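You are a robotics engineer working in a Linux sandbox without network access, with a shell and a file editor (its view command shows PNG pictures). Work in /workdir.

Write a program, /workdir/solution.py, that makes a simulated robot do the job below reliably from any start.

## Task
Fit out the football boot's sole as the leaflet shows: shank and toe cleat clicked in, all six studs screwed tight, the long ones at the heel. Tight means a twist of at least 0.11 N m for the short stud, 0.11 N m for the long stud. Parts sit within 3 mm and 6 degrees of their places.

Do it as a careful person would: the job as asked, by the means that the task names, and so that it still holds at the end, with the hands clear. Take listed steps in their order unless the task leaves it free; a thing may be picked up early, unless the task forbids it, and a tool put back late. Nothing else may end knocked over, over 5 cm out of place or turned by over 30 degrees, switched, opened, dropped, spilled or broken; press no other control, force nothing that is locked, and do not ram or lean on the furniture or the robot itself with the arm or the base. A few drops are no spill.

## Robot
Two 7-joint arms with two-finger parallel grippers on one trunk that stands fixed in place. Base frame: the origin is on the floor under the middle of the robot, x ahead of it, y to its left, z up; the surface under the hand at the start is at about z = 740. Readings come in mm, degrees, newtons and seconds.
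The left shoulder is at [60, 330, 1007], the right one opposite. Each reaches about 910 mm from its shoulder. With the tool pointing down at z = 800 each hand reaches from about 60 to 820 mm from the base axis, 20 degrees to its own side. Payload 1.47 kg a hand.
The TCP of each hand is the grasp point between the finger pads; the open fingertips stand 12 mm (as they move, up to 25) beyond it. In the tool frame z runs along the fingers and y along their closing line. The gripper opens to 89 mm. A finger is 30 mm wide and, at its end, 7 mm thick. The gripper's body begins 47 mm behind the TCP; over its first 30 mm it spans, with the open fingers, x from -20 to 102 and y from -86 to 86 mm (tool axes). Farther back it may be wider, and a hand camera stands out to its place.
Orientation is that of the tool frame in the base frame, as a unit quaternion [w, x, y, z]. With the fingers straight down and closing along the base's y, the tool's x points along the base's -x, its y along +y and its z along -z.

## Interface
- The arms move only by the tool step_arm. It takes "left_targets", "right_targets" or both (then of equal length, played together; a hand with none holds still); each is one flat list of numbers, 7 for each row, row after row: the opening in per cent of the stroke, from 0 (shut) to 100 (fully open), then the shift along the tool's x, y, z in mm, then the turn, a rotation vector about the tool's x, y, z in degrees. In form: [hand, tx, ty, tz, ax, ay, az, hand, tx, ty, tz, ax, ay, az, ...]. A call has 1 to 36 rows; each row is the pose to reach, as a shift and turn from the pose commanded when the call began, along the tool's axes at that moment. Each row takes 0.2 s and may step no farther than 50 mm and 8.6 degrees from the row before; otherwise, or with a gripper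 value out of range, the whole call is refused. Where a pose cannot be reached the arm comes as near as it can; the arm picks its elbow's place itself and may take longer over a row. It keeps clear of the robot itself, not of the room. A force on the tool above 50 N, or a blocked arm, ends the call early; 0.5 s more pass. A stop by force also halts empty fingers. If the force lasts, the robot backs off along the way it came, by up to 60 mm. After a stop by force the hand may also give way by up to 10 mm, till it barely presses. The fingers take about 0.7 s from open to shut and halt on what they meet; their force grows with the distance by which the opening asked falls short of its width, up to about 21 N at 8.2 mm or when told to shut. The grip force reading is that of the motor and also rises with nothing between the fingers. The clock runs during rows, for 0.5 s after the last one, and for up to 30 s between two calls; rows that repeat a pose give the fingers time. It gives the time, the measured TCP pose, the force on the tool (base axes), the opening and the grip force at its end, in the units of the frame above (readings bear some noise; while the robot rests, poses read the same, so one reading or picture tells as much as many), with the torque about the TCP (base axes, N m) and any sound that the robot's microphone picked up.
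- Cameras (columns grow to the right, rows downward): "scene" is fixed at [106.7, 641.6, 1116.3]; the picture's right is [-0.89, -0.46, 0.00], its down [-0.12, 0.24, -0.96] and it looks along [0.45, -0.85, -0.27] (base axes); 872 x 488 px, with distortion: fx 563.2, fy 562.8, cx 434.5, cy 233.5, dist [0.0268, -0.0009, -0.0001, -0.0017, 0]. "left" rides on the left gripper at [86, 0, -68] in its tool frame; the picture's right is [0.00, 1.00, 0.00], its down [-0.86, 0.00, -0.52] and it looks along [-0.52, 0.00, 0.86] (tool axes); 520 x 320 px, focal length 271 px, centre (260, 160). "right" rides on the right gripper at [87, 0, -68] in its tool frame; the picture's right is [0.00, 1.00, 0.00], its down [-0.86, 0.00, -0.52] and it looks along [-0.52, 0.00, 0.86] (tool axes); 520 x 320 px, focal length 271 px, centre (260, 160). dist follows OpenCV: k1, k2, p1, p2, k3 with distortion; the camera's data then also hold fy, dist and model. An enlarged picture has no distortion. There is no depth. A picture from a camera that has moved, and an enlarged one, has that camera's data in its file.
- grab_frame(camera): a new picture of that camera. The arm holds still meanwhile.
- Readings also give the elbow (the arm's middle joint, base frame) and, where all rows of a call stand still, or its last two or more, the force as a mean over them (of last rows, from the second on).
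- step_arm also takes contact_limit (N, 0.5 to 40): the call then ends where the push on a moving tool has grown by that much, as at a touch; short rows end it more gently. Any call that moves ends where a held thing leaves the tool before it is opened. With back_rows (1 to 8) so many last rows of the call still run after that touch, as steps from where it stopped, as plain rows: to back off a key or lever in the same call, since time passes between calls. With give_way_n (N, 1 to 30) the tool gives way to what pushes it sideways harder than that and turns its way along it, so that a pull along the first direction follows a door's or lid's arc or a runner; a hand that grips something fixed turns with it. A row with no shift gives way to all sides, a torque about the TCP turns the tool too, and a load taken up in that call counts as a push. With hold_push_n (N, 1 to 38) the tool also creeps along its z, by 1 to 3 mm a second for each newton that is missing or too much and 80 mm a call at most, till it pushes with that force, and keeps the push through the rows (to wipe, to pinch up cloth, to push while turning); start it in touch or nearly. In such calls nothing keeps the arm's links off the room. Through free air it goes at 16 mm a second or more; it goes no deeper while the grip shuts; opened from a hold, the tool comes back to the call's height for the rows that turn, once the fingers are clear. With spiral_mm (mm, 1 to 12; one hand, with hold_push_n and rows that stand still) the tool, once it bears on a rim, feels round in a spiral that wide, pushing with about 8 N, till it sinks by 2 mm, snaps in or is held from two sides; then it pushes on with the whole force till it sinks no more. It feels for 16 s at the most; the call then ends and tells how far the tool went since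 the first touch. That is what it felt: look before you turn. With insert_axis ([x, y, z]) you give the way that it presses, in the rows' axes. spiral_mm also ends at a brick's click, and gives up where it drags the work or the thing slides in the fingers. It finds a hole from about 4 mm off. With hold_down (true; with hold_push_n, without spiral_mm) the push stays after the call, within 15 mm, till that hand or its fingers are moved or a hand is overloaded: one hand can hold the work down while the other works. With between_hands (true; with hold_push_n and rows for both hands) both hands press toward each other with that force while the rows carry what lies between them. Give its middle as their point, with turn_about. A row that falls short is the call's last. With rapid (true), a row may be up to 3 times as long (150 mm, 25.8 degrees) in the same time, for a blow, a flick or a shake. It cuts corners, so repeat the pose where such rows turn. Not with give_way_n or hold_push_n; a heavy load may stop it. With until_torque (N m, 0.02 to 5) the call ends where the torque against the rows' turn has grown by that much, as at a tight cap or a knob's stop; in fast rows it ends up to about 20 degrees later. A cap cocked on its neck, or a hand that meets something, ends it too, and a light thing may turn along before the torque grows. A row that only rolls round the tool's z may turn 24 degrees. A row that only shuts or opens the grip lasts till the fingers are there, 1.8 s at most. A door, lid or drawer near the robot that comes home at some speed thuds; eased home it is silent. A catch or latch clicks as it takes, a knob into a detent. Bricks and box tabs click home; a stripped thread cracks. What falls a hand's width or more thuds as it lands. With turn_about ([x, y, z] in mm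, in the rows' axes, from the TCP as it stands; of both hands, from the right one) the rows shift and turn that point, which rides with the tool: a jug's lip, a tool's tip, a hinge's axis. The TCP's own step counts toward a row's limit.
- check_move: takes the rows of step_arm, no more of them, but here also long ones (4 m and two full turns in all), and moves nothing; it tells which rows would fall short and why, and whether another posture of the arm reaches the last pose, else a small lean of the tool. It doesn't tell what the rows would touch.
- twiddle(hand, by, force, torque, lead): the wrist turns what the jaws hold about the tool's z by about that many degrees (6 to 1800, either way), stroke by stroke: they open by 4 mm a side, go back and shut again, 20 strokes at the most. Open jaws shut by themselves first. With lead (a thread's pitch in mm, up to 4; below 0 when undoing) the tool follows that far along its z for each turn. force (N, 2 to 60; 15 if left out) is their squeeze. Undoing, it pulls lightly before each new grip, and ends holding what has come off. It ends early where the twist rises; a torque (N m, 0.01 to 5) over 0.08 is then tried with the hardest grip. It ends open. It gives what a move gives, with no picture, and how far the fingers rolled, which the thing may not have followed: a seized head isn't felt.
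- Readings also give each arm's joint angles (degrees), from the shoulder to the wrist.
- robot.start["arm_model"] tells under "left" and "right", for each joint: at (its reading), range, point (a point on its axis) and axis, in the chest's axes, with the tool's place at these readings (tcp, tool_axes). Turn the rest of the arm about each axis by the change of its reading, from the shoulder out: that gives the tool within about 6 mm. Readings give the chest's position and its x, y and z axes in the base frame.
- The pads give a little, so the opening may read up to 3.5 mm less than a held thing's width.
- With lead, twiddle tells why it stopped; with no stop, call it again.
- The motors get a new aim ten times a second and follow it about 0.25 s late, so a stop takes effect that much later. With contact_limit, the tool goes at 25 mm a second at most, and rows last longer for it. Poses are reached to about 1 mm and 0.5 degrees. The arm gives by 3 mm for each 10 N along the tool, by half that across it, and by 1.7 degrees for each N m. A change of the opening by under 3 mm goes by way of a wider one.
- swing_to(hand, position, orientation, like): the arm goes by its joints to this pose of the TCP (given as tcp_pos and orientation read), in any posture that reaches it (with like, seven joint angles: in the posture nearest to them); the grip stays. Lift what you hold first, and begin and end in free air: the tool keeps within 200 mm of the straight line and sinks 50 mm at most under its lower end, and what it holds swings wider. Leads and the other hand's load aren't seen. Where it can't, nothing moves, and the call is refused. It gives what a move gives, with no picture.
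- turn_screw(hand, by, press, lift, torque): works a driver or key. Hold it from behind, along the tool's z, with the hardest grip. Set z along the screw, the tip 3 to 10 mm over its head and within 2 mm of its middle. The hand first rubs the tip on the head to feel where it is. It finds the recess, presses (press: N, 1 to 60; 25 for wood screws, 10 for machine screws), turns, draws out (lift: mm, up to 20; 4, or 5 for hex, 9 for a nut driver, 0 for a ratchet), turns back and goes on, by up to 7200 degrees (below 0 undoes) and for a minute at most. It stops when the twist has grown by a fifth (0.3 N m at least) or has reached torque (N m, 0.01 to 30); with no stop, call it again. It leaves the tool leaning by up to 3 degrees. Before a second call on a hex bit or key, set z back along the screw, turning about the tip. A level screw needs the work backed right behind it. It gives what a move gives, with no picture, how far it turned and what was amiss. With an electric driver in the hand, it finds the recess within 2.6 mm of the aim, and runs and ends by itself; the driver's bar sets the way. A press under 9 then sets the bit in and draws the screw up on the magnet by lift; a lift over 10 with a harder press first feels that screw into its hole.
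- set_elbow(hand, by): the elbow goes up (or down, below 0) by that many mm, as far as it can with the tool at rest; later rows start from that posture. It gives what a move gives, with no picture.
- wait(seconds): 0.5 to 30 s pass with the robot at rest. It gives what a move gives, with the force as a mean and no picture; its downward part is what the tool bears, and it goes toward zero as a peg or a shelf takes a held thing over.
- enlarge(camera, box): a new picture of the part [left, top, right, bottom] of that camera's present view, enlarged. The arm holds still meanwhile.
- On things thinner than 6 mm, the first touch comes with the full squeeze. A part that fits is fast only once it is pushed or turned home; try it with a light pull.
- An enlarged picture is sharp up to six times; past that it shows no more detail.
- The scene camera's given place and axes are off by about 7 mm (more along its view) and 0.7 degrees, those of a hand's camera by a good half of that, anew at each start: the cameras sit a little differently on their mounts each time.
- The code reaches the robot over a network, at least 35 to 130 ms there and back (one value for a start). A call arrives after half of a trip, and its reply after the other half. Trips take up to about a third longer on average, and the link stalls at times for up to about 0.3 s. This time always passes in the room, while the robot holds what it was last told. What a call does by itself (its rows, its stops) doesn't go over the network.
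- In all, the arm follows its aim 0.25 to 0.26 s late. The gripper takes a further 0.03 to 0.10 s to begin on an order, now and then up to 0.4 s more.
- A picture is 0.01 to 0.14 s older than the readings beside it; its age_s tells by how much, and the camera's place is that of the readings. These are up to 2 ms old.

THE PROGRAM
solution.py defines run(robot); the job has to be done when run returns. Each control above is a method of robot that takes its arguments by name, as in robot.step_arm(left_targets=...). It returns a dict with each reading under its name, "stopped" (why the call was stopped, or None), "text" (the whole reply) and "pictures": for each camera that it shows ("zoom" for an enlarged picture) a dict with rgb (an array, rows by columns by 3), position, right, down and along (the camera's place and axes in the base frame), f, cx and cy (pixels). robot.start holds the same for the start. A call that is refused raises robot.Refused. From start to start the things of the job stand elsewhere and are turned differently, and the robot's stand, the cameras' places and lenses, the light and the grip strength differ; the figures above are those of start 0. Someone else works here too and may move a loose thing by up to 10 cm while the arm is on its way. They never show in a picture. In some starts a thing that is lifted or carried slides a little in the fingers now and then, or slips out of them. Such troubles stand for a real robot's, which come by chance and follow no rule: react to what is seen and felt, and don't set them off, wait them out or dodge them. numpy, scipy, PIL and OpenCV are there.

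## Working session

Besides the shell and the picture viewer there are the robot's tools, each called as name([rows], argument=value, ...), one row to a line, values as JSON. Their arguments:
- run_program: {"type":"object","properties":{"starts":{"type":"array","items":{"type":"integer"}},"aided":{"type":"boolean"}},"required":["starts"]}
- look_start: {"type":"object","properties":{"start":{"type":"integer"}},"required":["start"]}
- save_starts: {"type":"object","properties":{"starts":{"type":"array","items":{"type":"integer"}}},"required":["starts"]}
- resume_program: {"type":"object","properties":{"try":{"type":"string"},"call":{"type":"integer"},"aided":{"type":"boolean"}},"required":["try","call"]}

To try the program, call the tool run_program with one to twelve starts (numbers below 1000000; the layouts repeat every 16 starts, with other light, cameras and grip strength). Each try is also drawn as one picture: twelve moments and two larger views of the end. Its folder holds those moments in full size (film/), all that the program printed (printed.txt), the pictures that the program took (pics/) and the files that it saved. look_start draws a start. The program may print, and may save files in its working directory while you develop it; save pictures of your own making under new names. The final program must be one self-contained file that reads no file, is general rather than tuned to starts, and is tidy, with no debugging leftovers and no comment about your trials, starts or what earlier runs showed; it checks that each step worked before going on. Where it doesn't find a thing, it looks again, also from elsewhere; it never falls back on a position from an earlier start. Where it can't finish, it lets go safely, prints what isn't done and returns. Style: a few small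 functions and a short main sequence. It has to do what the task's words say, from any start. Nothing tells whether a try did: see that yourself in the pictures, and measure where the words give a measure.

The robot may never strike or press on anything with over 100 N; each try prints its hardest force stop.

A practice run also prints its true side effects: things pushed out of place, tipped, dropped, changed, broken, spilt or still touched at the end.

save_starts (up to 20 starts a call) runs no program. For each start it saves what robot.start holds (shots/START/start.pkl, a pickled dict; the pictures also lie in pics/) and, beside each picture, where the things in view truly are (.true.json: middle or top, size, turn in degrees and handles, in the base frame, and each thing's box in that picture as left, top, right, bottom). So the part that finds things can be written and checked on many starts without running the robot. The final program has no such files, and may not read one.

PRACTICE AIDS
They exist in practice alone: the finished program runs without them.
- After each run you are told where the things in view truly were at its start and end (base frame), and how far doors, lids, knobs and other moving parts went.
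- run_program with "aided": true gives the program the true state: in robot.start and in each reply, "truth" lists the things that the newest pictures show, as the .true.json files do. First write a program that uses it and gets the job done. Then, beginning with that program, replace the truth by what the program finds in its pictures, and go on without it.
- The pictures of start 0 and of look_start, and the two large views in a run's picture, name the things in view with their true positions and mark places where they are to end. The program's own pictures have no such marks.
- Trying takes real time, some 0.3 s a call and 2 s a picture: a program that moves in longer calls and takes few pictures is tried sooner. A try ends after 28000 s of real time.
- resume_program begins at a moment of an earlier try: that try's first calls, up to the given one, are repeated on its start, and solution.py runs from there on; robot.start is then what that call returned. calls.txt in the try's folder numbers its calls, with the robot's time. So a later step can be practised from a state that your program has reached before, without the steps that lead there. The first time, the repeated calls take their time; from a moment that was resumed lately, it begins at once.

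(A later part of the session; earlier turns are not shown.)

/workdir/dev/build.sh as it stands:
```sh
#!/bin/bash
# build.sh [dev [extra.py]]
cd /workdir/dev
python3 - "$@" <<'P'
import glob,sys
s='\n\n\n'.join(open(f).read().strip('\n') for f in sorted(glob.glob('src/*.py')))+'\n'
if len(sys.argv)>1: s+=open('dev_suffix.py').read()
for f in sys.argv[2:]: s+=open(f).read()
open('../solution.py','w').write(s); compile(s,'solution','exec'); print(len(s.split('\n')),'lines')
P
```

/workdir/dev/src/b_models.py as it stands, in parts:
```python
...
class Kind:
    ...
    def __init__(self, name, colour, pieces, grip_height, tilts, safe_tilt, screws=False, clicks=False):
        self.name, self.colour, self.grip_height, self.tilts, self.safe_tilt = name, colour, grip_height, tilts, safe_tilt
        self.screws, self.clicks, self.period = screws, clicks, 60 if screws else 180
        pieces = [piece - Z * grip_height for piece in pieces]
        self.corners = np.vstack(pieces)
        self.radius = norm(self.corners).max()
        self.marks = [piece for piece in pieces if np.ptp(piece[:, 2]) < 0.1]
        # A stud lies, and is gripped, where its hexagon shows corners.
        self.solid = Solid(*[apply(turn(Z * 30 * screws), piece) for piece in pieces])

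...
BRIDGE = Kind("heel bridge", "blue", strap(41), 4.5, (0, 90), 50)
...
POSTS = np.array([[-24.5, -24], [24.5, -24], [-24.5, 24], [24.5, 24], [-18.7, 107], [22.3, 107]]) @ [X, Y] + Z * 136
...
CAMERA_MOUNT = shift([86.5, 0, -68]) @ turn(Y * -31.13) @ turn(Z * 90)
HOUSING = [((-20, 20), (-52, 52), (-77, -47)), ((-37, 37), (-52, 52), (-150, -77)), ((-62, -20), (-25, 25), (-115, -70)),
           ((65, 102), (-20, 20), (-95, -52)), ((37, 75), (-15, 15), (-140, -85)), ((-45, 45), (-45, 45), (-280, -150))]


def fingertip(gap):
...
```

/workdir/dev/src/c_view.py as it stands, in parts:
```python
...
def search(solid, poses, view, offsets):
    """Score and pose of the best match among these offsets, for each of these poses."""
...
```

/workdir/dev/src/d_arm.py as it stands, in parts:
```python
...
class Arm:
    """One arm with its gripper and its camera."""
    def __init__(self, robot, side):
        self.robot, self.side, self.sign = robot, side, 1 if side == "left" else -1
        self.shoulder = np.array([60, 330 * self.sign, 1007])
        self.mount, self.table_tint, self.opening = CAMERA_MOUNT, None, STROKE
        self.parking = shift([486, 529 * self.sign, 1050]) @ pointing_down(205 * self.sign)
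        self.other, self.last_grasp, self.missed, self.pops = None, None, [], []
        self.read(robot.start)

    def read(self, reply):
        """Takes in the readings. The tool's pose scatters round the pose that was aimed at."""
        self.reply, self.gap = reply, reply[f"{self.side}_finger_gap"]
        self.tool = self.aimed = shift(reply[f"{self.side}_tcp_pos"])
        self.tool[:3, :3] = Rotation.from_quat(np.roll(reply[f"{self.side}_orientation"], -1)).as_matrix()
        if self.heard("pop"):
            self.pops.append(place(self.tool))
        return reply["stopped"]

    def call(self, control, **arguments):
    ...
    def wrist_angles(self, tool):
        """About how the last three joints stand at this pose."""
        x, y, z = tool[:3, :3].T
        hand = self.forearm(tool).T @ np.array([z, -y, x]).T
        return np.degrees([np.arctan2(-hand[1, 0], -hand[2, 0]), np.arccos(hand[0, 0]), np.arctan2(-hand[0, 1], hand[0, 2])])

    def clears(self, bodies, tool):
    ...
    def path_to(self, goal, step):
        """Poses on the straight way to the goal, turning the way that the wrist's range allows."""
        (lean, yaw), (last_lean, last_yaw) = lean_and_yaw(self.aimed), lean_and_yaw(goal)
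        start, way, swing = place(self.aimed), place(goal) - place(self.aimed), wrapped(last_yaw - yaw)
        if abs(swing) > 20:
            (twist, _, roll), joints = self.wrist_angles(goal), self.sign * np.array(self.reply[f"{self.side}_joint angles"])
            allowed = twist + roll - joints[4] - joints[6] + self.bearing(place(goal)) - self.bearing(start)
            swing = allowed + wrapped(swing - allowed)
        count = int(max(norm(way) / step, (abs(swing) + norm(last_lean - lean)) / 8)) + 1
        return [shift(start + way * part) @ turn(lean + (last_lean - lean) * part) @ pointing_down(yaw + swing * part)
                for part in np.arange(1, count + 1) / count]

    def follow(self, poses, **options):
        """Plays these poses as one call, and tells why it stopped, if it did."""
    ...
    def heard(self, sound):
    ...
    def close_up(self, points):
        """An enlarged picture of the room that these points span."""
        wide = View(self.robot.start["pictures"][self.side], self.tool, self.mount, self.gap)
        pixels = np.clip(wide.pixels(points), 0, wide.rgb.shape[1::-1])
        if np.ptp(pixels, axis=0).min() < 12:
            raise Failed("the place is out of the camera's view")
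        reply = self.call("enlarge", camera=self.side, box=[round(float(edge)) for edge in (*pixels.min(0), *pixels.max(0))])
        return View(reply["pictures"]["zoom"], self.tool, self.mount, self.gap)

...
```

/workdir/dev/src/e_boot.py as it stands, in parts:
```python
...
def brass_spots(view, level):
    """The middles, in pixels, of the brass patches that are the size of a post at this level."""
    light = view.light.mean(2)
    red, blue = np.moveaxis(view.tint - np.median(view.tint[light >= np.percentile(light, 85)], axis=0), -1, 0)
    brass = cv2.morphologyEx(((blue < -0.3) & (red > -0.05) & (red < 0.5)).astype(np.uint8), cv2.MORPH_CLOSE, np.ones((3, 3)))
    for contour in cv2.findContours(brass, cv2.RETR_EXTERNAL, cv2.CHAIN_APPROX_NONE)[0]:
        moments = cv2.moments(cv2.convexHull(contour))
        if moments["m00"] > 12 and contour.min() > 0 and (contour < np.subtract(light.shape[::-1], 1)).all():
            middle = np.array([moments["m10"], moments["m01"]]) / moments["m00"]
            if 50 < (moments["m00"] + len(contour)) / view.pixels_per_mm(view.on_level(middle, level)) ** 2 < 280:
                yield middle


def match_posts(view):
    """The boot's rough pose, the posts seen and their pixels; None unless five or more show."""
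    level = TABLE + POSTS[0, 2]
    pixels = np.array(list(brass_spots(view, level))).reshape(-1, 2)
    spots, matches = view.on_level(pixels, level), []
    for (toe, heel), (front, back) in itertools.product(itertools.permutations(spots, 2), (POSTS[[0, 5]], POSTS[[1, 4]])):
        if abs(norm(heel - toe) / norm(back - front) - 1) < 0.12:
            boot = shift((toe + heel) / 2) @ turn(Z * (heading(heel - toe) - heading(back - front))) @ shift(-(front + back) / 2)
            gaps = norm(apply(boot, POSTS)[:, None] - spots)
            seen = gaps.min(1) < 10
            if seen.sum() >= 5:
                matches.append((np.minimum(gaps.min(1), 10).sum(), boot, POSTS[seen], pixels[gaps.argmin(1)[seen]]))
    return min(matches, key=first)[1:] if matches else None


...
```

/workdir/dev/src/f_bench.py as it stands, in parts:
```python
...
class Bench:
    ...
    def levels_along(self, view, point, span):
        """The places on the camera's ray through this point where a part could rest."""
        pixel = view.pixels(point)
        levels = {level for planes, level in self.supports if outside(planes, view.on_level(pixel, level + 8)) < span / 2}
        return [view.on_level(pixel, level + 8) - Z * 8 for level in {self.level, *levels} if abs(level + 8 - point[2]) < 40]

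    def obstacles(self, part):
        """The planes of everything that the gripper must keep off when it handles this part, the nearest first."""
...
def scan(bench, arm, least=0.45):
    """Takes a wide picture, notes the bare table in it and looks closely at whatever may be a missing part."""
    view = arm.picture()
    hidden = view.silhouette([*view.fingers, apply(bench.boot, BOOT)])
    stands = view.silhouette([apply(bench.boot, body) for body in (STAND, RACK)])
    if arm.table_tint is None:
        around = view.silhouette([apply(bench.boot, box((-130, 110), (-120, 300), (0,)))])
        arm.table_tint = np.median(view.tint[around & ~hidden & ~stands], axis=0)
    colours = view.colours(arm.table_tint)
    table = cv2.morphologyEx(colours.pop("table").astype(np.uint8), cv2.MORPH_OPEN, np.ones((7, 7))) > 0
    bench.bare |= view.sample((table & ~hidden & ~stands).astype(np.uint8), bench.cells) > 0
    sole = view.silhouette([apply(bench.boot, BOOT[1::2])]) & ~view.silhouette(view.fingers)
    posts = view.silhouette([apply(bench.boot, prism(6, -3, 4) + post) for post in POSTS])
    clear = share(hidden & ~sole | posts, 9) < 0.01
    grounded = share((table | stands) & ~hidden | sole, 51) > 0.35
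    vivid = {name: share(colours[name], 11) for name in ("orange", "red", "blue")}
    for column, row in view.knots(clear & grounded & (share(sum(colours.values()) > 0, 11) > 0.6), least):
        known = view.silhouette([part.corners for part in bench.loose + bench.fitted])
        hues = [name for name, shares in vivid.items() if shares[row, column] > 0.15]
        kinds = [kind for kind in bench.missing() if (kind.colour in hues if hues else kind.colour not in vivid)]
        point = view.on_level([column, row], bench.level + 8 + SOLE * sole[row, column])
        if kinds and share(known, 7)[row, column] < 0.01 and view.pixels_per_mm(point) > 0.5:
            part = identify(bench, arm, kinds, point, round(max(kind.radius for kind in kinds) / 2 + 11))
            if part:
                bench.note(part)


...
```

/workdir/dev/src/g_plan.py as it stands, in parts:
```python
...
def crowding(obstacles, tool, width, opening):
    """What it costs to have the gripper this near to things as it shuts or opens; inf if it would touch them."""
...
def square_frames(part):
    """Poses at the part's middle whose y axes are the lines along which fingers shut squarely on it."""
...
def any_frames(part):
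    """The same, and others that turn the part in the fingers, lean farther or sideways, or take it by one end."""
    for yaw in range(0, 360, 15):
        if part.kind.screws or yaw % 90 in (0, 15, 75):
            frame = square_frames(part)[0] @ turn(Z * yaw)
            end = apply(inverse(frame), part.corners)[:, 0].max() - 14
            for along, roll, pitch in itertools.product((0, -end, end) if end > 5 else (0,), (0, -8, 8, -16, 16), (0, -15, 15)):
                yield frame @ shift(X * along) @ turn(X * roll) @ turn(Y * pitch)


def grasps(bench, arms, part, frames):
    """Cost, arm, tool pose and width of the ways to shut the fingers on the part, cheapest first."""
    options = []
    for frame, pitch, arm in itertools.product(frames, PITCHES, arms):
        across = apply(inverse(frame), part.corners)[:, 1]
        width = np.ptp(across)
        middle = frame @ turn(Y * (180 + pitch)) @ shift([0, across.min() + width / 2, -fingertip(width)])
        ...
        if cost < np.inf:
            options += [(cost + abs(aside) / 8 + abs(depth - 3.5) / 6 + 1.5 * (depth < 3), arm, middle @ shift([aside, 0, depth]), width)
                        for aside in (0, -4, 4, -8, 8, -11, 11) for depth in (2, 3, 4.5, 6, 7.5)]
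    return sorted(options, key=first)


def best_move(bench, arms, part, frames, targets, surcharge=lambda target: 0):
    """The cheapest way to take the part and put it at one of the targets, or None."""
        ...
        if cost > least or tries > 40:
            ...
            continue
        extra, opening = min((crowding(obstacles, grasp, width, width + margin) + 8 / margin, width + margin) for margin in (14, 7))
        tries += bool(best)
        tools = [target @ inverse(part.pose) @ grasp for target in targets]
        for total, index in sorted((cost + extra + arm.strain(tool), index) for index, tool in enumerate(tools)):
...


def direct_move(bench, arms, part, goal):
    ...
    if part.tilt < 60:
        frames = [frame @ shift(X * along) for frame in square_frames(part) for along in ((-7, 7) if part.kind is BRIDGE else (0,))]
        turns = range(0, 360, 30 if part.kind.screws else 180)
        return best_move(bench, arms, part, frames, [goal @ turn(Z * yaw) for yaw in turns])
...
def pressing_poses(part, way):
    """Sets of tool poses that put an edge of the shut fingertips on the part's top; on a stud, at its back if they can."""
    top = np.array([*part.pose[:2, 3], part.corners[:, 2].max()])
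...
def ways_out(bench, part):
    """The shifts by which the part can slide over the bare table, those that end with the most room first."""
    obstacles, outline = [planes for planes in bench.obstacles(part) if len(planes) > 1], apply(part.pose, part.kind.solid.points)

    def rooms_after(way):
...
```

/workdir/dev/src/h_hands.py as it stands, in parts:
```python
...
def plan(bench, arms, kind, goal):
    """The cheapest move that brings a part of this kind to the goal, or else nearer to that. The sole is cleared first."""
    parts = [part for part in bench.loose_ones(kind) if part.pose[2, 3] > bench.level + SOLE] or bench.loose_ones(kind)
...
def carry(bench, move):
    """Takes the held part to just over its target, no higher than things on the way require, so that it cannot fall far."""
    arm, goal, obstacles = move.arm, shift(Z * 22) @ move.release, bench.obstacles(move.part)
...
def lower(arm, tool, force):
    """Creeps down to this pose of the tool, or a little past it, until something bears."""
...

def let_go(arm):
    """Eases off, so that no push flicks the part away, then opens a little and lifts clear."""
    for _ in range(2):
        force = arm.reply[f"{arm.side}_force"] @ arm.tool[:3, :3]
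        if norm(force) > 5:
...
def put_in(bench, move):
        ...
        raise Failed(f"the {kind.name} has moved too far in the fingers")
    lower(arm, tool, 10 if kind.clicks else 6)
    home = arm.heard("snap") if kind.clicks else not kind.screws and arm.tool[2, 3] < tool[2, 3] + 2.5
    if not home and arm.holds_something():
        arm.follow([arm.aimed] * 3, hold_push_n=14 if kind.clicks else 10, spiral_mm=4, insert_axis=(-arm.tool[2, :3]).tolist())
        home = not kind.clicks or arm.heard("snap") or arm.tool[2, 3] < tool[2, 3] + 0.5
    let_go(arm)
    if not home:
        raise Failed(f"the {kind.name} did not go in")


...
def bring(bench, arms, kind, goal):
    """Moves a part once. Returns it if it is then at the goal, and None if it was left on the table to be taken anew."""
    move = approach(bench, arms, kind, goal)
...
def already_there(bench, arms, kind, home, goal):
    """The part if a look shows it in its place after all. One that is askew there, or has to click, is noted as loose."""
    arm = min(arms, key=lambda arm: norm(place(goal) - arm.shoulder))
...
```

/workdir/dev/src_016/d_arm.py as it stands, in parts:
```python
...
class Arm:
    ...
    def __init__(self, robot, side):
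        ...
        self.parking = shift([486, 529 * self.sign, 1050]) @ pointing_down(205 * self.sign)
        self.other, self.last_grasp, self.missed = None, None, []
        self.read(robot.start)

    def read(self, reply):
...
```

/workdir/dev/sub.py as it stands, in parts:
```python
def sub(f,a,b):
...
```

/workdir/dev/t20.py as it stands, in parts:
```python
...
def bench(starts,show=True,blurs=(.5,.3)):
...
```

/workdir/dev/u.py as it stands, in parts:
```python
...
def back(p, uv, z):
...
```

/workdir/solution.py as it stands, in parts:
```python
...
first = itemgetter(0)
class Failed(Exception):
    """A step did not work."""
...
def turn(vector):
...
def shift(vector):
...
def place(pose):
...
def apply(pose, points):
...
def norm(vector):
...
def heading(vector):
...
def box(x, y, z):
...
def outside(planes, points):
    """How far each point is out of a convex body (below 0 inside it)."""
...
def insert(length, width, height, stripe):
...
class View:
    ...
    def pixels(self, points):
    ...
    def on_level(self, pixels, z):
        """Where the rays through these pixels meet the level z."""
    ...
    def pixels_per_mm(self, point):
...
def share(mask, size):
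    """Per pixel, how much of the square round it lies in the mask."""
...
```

```bash
cd /workdir; python3 - <<'P'
import glob,re
n=0
for f in sorted(glob.glob('/workdir/runs/0*/log.txt')):
    if int(f.split('/')[-2][:3])<13: continue
    L=open(f).read().split('\n'); n+=1
    boot=[l for l in L if '] boot' in l]
    for i,l in enumerate(L):
        if '  plan ' in l: pl=l
        if ('left the tool' in l and 'FAILED' not in l) or 'slipped out' in l:
            k=re.search(r'plan (.*?) at (\[.*?\])',pl); to=re.search(r' to (\[.*?\])',pl)
            nxt=next((re.search(r'-> .*? (\[.*?\] y\S+ t\S+)',m)[1] for m in L[i:] if f'-> {k[1]}' in m),None)
            p=re.search(r'\} (\[.*?\])',l)
            print(f.split('/')[-2], k[1], re.sub(' +',' ',f"{k[2]} -> {to[1]} at {p and p[1]} next {nxt}"), 'done',sum('DONE' in m for m in L))
print(n)
P
```

```text
013_start1 short stud [ 538.4 -112.4 749.8] -> [418.4 4.9 889.4] at [419.2, 6.3, 949.2] next None done 5
013_start10 heel bridge [340.7 221.2 744.7] -> [444.9 136.1 877.7] at [402.3, 171.4, 959.8] next [369. 198.5 744.7] y119 t0 done 11
013_start11 toe cleat [695.4 130.9 748.8] -> [591.3 -77.1 881.8] at [692.9, 134.3, 829.8] next [704.1 137.7 745.7] y131 t90 done 1
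013_start11 toe cleat [397.4 157.5 744.3] -> [413.1 59.2 744.3] at [410.7, 59.5, 955.5] next [407.3 65.6 744.3] y56 t180 done 1
013_start5 long stud [566.4 135.3 890.7] -> [565.6 136. 889.4] at [564.8, 134.9, 948.3] next [565.3 137.2 889.5] y32 t1 done 10
013_start5 long stud [566.8 135.2 891.7] -> [565.6 136. 889.4] at [566.6, 134.9, 948.2] next [565.7 136.9 889.8] y27 t1 done 10
013_start5 long stud [566.8 134.7 891.5] -> [565.6 136. 889.4] at [565.8, 136.4, 938.9] next None done 10
016_start13 long stud [ 469.8 -381.3 749.5] -> [313.1 -90.9 749. ] at [471.1, -392.3, 963.0] next [ 319.6 -382.1 749.2] y177 t39 done 11
017_start24 shank [614. 466.1 749.1] -> [444.9 92.2 882.1] at [444.9, 90.3, 959.6] next [534. 186.9 749.1] y167 t0 done 11
017_start24 heel bridge [431. 303.2 745.1] -> [444.9 136.2 878.1] at [431.9, 303.7, 830.1] next [433.5 304.2 745.1] y111 t0 done 11
017_start26 forefoot rail [366.8 381.2 744.6] -> [418.5 28.9 877.6] at [412.0, 53.6, 959.5] next [279.4 118.6 744.6] y149 t0 done 11
019_start104 heel bridge [431.1 303.2 744.9] -> [444.6 136.1 877.9] at [428.0, 318.6, 880.3] next [425.2 299.8 744.9] y122 t0 done 5
019_start109 forefoot rail [398.9 -40.9 744.9] -> [312.9 -91. 744.9] at [400.7, -42.4, 776.3] next [409.2 -63.4 744.9] y109 t0 done 8
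019_start109 forefoot rail [408.7 -64.1 744.9] -> [312.9 -11. 744.9] at [412.1, -63.3, 771.9] next [362.7 -63. 744.9] y165 t0 done 8
019_start109 short stud [ 392.1 -286. 748.8] -> [332.9 89. 749. ] at [383.3, -239.8, 961.4] next None done 8
020_start113 forefoot rail [290.4 255.3 744.7] -> [418.4 29.1 877.7] at [328.2, 188.9, 869.3] next [296.9 243.4 744.7] y174 t0 done 12
020_start124 toe cleat [664.9 278.3 749.1] -> [491.4 -27.1 882.1] at [532.7, 47.1, 945.6] next [692.7 94.4 745.9] y-67 t90 done 11
020_start125 forefoot rail [332.9 175.7 744.9] -> [517.4 -70.9 877.9] at [452.0, 15.6, 929.6] next [398.7 -40.5 744.9] y77 t0 done 3
023_start129 long stud [275.7 -3.5 749.2] -> [382.9 409.2 748.8] at [267.0, 9.2, 781.5] next [270.4 -6.9 749.2] y-154 t104 done 11
023_start131 forefoot rail [454.2 279.3 744.7] -> [468.6 -20.9 877.7] at [460.8, 172.2, 933.8] next [483.3 221.1 750.6] y-29 t90 done 3
023_start142 forefoot rail [ 657.5 -140. 744.6] -> [ 567.6 -120.7 877.6] at [624.0, -132.3, 929.7] next [ 598. -146.5 744.6] y35 t0 done 3
024_start125 short stud [532.7 268.8 748.8] -> [393.1 249.2 749.1] at [517.1, 268.3, 830.9] next [535.7 104.2 749.7] y-125 t117 done 11
024_start131 forefoot rail [453. 279.1 744.3] -> [468.7 -20.8 877.3] at [453.8, 279.3, 827.0] next [452.1 278.6 744.3] y-0 t0 done 11
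024_start131 heel bridge [346.8 208.5 744.3] -> [494.8 86.2 877.3] at [467.7, 112.2, 928.6] next [412.3 151.1 744.3] y128 t0 done 11
024_start148 short stud [ 490.9 -216.7 748.5] -> [ 313.2 -120.9 748.5] at [393.0, -157.7, 898.9] next None done 8
92
```

```bash
cd /workdir/dev; cp -r src src_024; cat sub.py; python3 - <<'P'
from sub import *
sub('src/d_arm.py','''        self.other, self.last_grasp, self.missed, self.pops = None, None, [], []
''','''        self.other, self.last_grasp, self.missed = None, None, []
        self.clicked, self.pops = False, []
''')
sub('src/d_arm.py','''        """Takes in the readings. The tool's pose scatters round the pose that was aimed at."""''','''        """Takes in the readings and sounds, and tells why the call stopped, if it did."""''')
sub('src/d_arm.py','''        if self.heard("pop"):
            self.pops.append(place(self.tool))
''','''        self.clicked = (self.clicked or self.heard("snap")) and not self.heard("pop")
        if self.heard("pop"):
            self.pops.append(place(self.tool))
''')
sub('src/h_hands.py','''    lower(arm, tool, 10 if kind.clicks else 6)
    home = arm.heard("snap") if kind.clicks else not kind.screws and arm.tool[2, 3] < tool[2, 3] + 2.5
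''','''    arm.clicked = False
    lower(arm, tool, 10 if kind.clicks else 6)
    home = arm.clicked if kind.clicks else not kind.screws and arm.tool[2, 3] < tool[2, 3] + 2.5
''')
sub('src/h_hands.py','''        home = not kind.clicks or arm.heard("snap") or arm.tool[2, 3] < tool[2, 3] + 0.5
    let_go(arm)
    if not home:
        raise Failed(f"the {kind.name} did not go in")
''','''    let_go(arm)
    if kind.clicks and not arm.clicked:
        raise Failed(f"the {kind.name} is not clicked in")
''')
sub('src/f_bench.py','''        if kinds and share(known, 7)[row, column] < 0.01 and view.pixels_per_mm(point) > 0.5:
''','''        if kinds and share(known, 7)[row, column] < 0.01 and view.pixels_per_mm(point) > 0.5:
            bench.bare &= norm(bench.cells - point) > 13
''')
P
./build.sh; awk 'length>120' ../solution.py | wc -l; awk 'length>120 {print FILENAME": "FNR": "length}' src/*.py | tr '\n' ' '; python3 -m pyflakes ../solution.py 2>&1 | head
```

```text
def sub(f,a,b):
    s=open(f).read(); assert s.count(a)==1,(f,a,s.count(a))
    open(f,'w').write(s.replace(a,b))
def between(f,a,b,new):
    s=open(f).read(); i=s.index(a); j=s.index(b,i) if b else len(s)
    open(f,'w').write(s[:i]+new+s[j:])
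1375 lines
21
src/b_models.py: 10: 122 src/b_models.py: 83: 121 src/d_arm.py: 66: 125 src/d_arm.py: 101: 125 src/d_arm.py: 196: 125 src/e_boot.py: 7: 126 src/e_boot.py: 21: 122 src/e_boot.py: 23: 129 src/f_bench.py: 42: 122 src/f_bench.py: 43: 125 src/g_plan.py: 55: 128 src/g_plan.py: 69: 137 src/g_plan.py: 82: 132 src/g_plan.py: 98: 132 src/g_plan.py: 133: 123 src/g_plan.py: 145: 130 src/h_hands.py: 7: 123 src/h_hands.py: 64: 124 src/h_hands.py: 149: 128 src/h_hands.py: 166: 121 src/h_hands.py: 226: 122 
python3.13: No module named pyflakes
```

```bash
cd /workdir/dev; python3 - <<'P'
from sub import *
b='src/b_models.py'; d='src/d_arm.py'; e='src/e_boot.py'; f='src/f_bench.py'; g='src/g_plan.py'; h='src/h_hands.py'
sub(b,'''        self.name, self.colour, self.grip_height, self.tilts, self.safe_tilt = name, colour, grip_height, tilts, safe_tilt
''','''        self.name, self.colour, self.grip_height = name, colour, grip_height
        self.tilts, self.safe_tilt = tilts, safe_tilt
''')
sub(b,'''HOUSING = [((-20, 20), (-52, 52), (-77, -47)), ((-37, 37), (-52, 52), (-150, -77)), ((-62, -20), (-25, 25), (-115, -70)),
           ((65, 102), (-20, 20), (-95, -52)), ((37, 75), (-15, 15), (-140, -85)), ((-45, 45), (-45, 45), (-280, -150))]
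''','''HOUSING = [((-20, 20), (-52, 52), (-77, -47)), ((-37, 37), (-52, 52), (-150, -77)),
           ((-62, -20), (-25, 25), (-115, -70)), ((65, 102), (-20, 20), (-95, -52)),
           ((37, 75), (-15, 15), (-140, -85)), ((-45, 45), (-45, 45), (-280, -150))]
''')
sub(d,'''        return np.degrees([np.arctan2(-hand[1, 0], -hand[2, 0]), np.arccos(hand[0, 0]), np.arctan2(-hand[0, 1], hand[0, 2])])
''','''        twist, roll = np.arctan2(-hand[1, 0], -hand[2, 0]), np.arctan2(-hand[0, 1], hand[0, 2])
        return np.degrees([twist, np.arccos(hand[0, 0]), roll])
''')
sub(d,'''            (twist, _, roll), joints = self.wrist_angles(goal), self.sign * np.array(self.reply[f"{self.side}_joint angles"])
''','''            twist, _, roll = self.wrist_angles(goal)
            joints = self.sign * np.array(self.reply[f"{self.side}_joint angles"])
''')
sub(e,'''    brass = cv2.morphologyEx(((blue < -0.3) & (red > -0.05) & (red < 0.5)).astype(np.uint8), cv2.MORPH_CLOSE, np.ones((3, 3)))
''','''    brass = ((blue < -0.3) & (red > -0.05) & (red < 0.5)).astype(np.uint8)
    brass = cv2.morphologyEx(brass, cv2.MORPH_CLOSE, np.ones((3, 3)))
''')
sub(e,'''    for (toe, heel), (front, back) in itertools.product(itertools.permutations(spots, 2), (POSTS[[0, 5]], POSTS[[1, 4]])):
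        if abs(norm(heel - toe) / norm(back - front) - 1) < 0.12:
            boot = shift((toe + heel) / 2) @ turn(Z * (heading(heel - toe) - heading(back - front))) @ shift(-(front + back) / 2)
''','''    for (toe, heel), (front, back) in itertools.product(itertools.permutations(spots, 2), POSTS[[[0, 5], [1, 4]], :]):
        if abs(norm(heel - toe) / norm(back - front) - 1) < 0.12:
            yaw = heading(heel - toe) - heading(back - front)
            boot = shift((toe + heel) / 2) @ turn(Z * yaw) @ shift(-(front + back) / 2)
''')
sub(f,'''        levels = {level for planes, level in self.supports if outside(planes, view.on_level(pixel, level + 8)) < span / 2}
        return [view.on_level(pixel, level + 8) - Z * 8 for level in {self.level, *levels} if abs(level + 8 - point[2]) < 40]
''','''        levels = {z for planes, z in self.supports if outside(planes, view.on_level(pixel, z + 8)) < span / 2}
        return [view.on_level(pixel, z + 8) - Z * 8 for z in {self.level, *levels} if abs(z + 8 - point[2]) < 40]
''')
sub(g,'''            for along, roll, pitch in itertools.product((0, -end, end) if end > 5 else (0,), (0, -8, 8, -16, 16), (0, -15, 15)):
''','''            for along, roll, pitch in box((0, -end, end) if end > 5 else (0,), (0, -8, 8, -16, 16), (0, -15, 15)):
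''')
sub(g,'''            options += [(cost + abs(aside) / 8 + abs(depth - 3.5) / 6 + 1.5 * (depth < 3), arm, middle @ shift([aside, 0, depth]), width)
                        for aside in (0, -4, 4, -8, 8, -11, 11) for depth in (2, 3, 4.5, 6, 7.5)]
''','''            for aside, depth in itertools.product((0, -4, 4, -8, 8, -11, 11), (2, 3, 4.5, 6, 7.5)):
                extra = abs(aside) / 8 + abs(depth - 3.5) / 6 + 1.5 * (depth < 3)
                options.append((cost + extra, arm, middle @ shift([aside, 0, depth]), width))
''')
sub(g,'''        extra, opening = min((crowding(obstacles, grasp, width, width + margin) + 8 / margin, width + margin) for margin in (14, 7))
''','''        extra, opening = min((crowding(obstacles, grasp, width, width + margin) + 8 / margin, width + margin)
                             for margin in (14, 7))
''')
sub(g,'''        frames = [frame @ shift(X * along) for frame in square_frames(part) for along in ((-7, 7) if part.kind is BRIDGE else (0,))]
''','''        asides = (-7, 7) if part.kind is BRIDGE else (0,)
        frames = [frame @ shift(X * aside) for frame in square_frames(part) for aside in asides]
''')
sub(g,'''    """Sets of tool poses that put an edge of the shut fingertips on the part's top; on a stud, at its back if they can."""''',
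'''    """Sets of tool poses that put an edge of the shut fingertips on the part's top; on a stud, first at its back."""''')
sub(g,'''    obstacles, outline = [planes for planes in bench.obstacles(part) if len(planes) > 1], apply(part.pose, part.kind.solid.points)
''','''    obstacles = [planes for planes in bench.obstacles(part) if len(planes) > 1]
    outline = apply(part.pose, part.kind.solid.points)
''')
sub(g,'surcharge=lambda target: 0','surcharge=lambda index: 0')
sub(h,'''    """The cheapest move that brings a part of this kind to the goal, or else nearer to that. The sole is cleared first."""''',
'''    """The cheapest move that brings a part of this kind to the goal, or nearer to that. Strays on the sole go first."""''')
sub(h,'''    """Takes the held part to just over its target, no higher than things on the way require, so that it cannot fall far."""''',
'''    """Takes the held part to just over its target, as low as things on the way allow, so that it cannot fall far."""''')
sub(h,'''        arm.follow([arm.aimed] * 3, hold_push_n=14 if kind.clicks else 10, spiral_mm=4, insert_axis=(-arm.tool[2, :3]).tolist())
''','''        down = (-arm.tool[2, :3]).tolist()
        arm.follow([arm.aimed] * 3, hold_push_n=14 if kind.clicks else 10, spiral_mm=4, insert_axis=down)
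''')
sub(h,'''    """Moves a part once. Returns it if it is then at the goal, and None if it was left on the table to be taken anew."""''',
'''    """Moves a part once. Returns it if it is then at the goal, or None if it lies on the table to be taken anew."""''')
sub(h,'''    """The part if a look shows it in its place after all. One that is askew there, or has to click, is noted as loose."""''',
'''    """The part if a look shows it in its place after all. One that is askew or has to click is noted as loose."""''')
P
./build.sh; awk 'length>120 {print FNR": "length}' ../solution.py
python3 - <<'P'
import ast,re,collections
s=open('/workdir/solution.py').read(); t=ast.parse(s)
loads=collections.Counter(); stores=set()
for n in ast.walk(t):
    if isinstance(n,ast.Name): (loads.update([n.id]) if isinstance(n.ctx,ast.Load) else stores.add(n.id))
    elif isinstance(n,ast.Attribute): (loads.update([n.attr]) if isinstance(n.ctx,ast.Load) else stores.add(n.attr))
    elif isinstance(n,(ast.FunctionDef,ast.ClassDef)): stores.add(n.name)
    elif isinstance(n,ast.alias): stores.add(n.asname or n.name)
print('never read',[x for x in stores if not loads[x]])
for fn in ast.walk(t):
    if isinstance(fn,ast.FunctionDef):
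        L={n.id for n in ast.walk(fn) if isinstance(n,ast.Name) and isinstance(n.ctx,ast.Load)}
        S={n.id for n in ast.walk(fn) if isinstance(n,ast.Name) and isinstance(n.ctx,ast.Store)}|{a.arg for a in fn.args.args}
        if S-L-{'_','self'}: print(fn.name,S-L-{'_','self'})
P
cat t40.py | head -40
```

```text
1386 lines
628: 125
never read ['run', '__init__', '_']
dragging_move {'goal'}
from t23 import *
RUNS={**{s:f'/workdir/runs/013_start{s}' for s in (0,1,2,6,9,10,12)},**{s:f'/workdir/runs/016_start{s}' for s in (3,4,5,7,8,11,13,14,15)}}
def world(s):
    d=RUNS[s]; r,arms,b=setup(s); b=Bench(rboot(d)); b.bare=cv2.imread(d+'/bare.png',0)>0; b.find_leaflet()
    last=[int(l[1:].split()[0]) for l in open(d+'/log.txt') if 'survey missing' in l][0]
    for n,rec in recs(d,'id'):
        if n<=last and rec['found']: b.note(Part(KN[rec['found'][0]],rec['found'][1]))
    for a in arms: a.tool=a.aimed=a.parking
    return arms,b
def goals(b):
    for k,xyz,yaw in STEPS:
        home=b.boot@shift(xyz+Z*k.grip_height)@turn(Z*yaw); yield k,home,shift(Z*(STUD_SET-STUD_HOME)*k.screws)@home
def chain(b,arms,part,goal):
    out=[]; k=part.kind; b.loose.append(part)
    for n in range(6):
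        for pl in PLANNERS:
            m=pl(b,arms,part,goal)
            if m: break
        b.loose.remove(part)
        if not m: return out+[None]
        out.append((pl.__name__[:3],m))
        if pl is direct_move: return out
        part=Part(k,k.resting(np.array([*place(m.target)[:2],b.level]),heading(m.target[:3,0]),0 if not k.screws and tilt_of(m.target[:3,2])<60 else min(k.tilts,key=lambda x:abs(x-tilt_of(m.target[:3,2]))))); b.loose.append(part)
    b.loose.remove(part); return out+[None]
PLANNERS=[globals()[n] for n in ('direct_move','raising_move','clearing_move','dragging_move') if n in globals()]
def show(c): return ' '.join('NONE' if x is None else f"{x[0]}:{x[1].arm.side[0]}{x[1].cost:.1f}t{tilt_of(-x[1].grasp[:3,2]):.0f}>{tilt_of(-x[1].release[:3,2]):.0f}" for x in c)
if __name__=='__main__':
  for s in map(int,sys.argv[1:]):
    arms,b=world(s); print('layout',s,len(b.loose),bool(b.leaflet),flush=True)
    for k,home,goal in goals(b):
        if not b.loose_ones(k): print('  missing',k.name); continue
        part=b.loose_ones(k)[0]; b.loose.remove(part); t0=time.time(); c=chain(b,arms,part,goal)
        if c[-1] is None or len(c)>1: print(f'  {k.name} t{part.tilt:.0f} {place(part.pose).round()}',show(c),[place(x[1].target)[:2].round() for x in c[:-1]],f'{time.time()-t0:.0f}s',flush=True)
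        b.fitted.append(Part(k,home))
```

```bash
cd /workdir/dev; python3 - <<'P'
from sub import *
sub('src/d_arm.py','''        reply = self.call("enlarge", camera=self.side, box=[round(float(edge)) for edge in (*pixels.min(0), *pixels.max(0))])
''','''        edges = [round(float(edge)) for edge in (*pixels.min(0), *pixels.max(0))]
        reply = self.call("enlarge", camera=self.side, box=edges)
''')
P
./build.sh; export OMP_NUM_THREADS=1 OPENBLAS_NUM_THREADS=1; python3 - <<'P'
import sys; sys.path.insert(0,'/workdir')
import solution as S
print([ (a,b) for a,b in S.POSTS[[[0, 5], [1, 4]], :]])
P
(timeout 400 python3 t40.py 3 13 & timeout 400 python3 t40.py 5 8 15; wait) 2>&1 | cut -c1-160
```

```text
1387 lines
[(array([-24.5, -24. , 136. ]), array([ 22.3, 107. , 136. ])), (array([ 24.5, -24. , 136. ]), array([-18.7, 107. , 136. ]))]
layout 3 11 True
layout 5 11 True
layout 8 11 True
  forefoot rail t0 [488. 172. 745.] cle:l14.9t24>24 dir:l3.4t0>0 [array([453., 279.])] 11s
  short stud t90 [ 463. -131.  749.] cle:r6.3t25>25 rai:l14.8t0>49 dir:r4.4t20>19 [array([ 353., -201.]), array([ 573., -261.])] 9s
  short stud t0 [ 361. -114.  750.] cle:r4.6t0>0 dir:r1.6t0>0 [array([ 523., -171.])] 16s
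layout 15 11 True
  short stud t90 [ 407. -134.  749.] cle:r1.9t0>0 rai:r18.0t0>49 dir:l4.4t20>19 [array([333., -61.]), array([373., 359.])] 6s
layout 13 11 True
  forefoot rail t0 [400. -40. 745.] cle:r15.9t25>25 dir:r3.8t0>0 [array([313., -91.])] 14s
  short stud t90 [ 393. -284.  749.] rai:r18.5t0>49 dir:l4.6t20>19 [array([393., 249.])] 2s
  short stud t90 [ 441. -182.  749.] cle:r8.4t24>24 rai:l14.1t39>10 dir:r4.5t20>19 [array([ 543., -251.]), array([283., -91.])] 24s
  long stud t104 [ 468. -382.  750.] rai:r19.3t10>54 dir:l4.9t20>19 [array([393., 249.])] 3s
```

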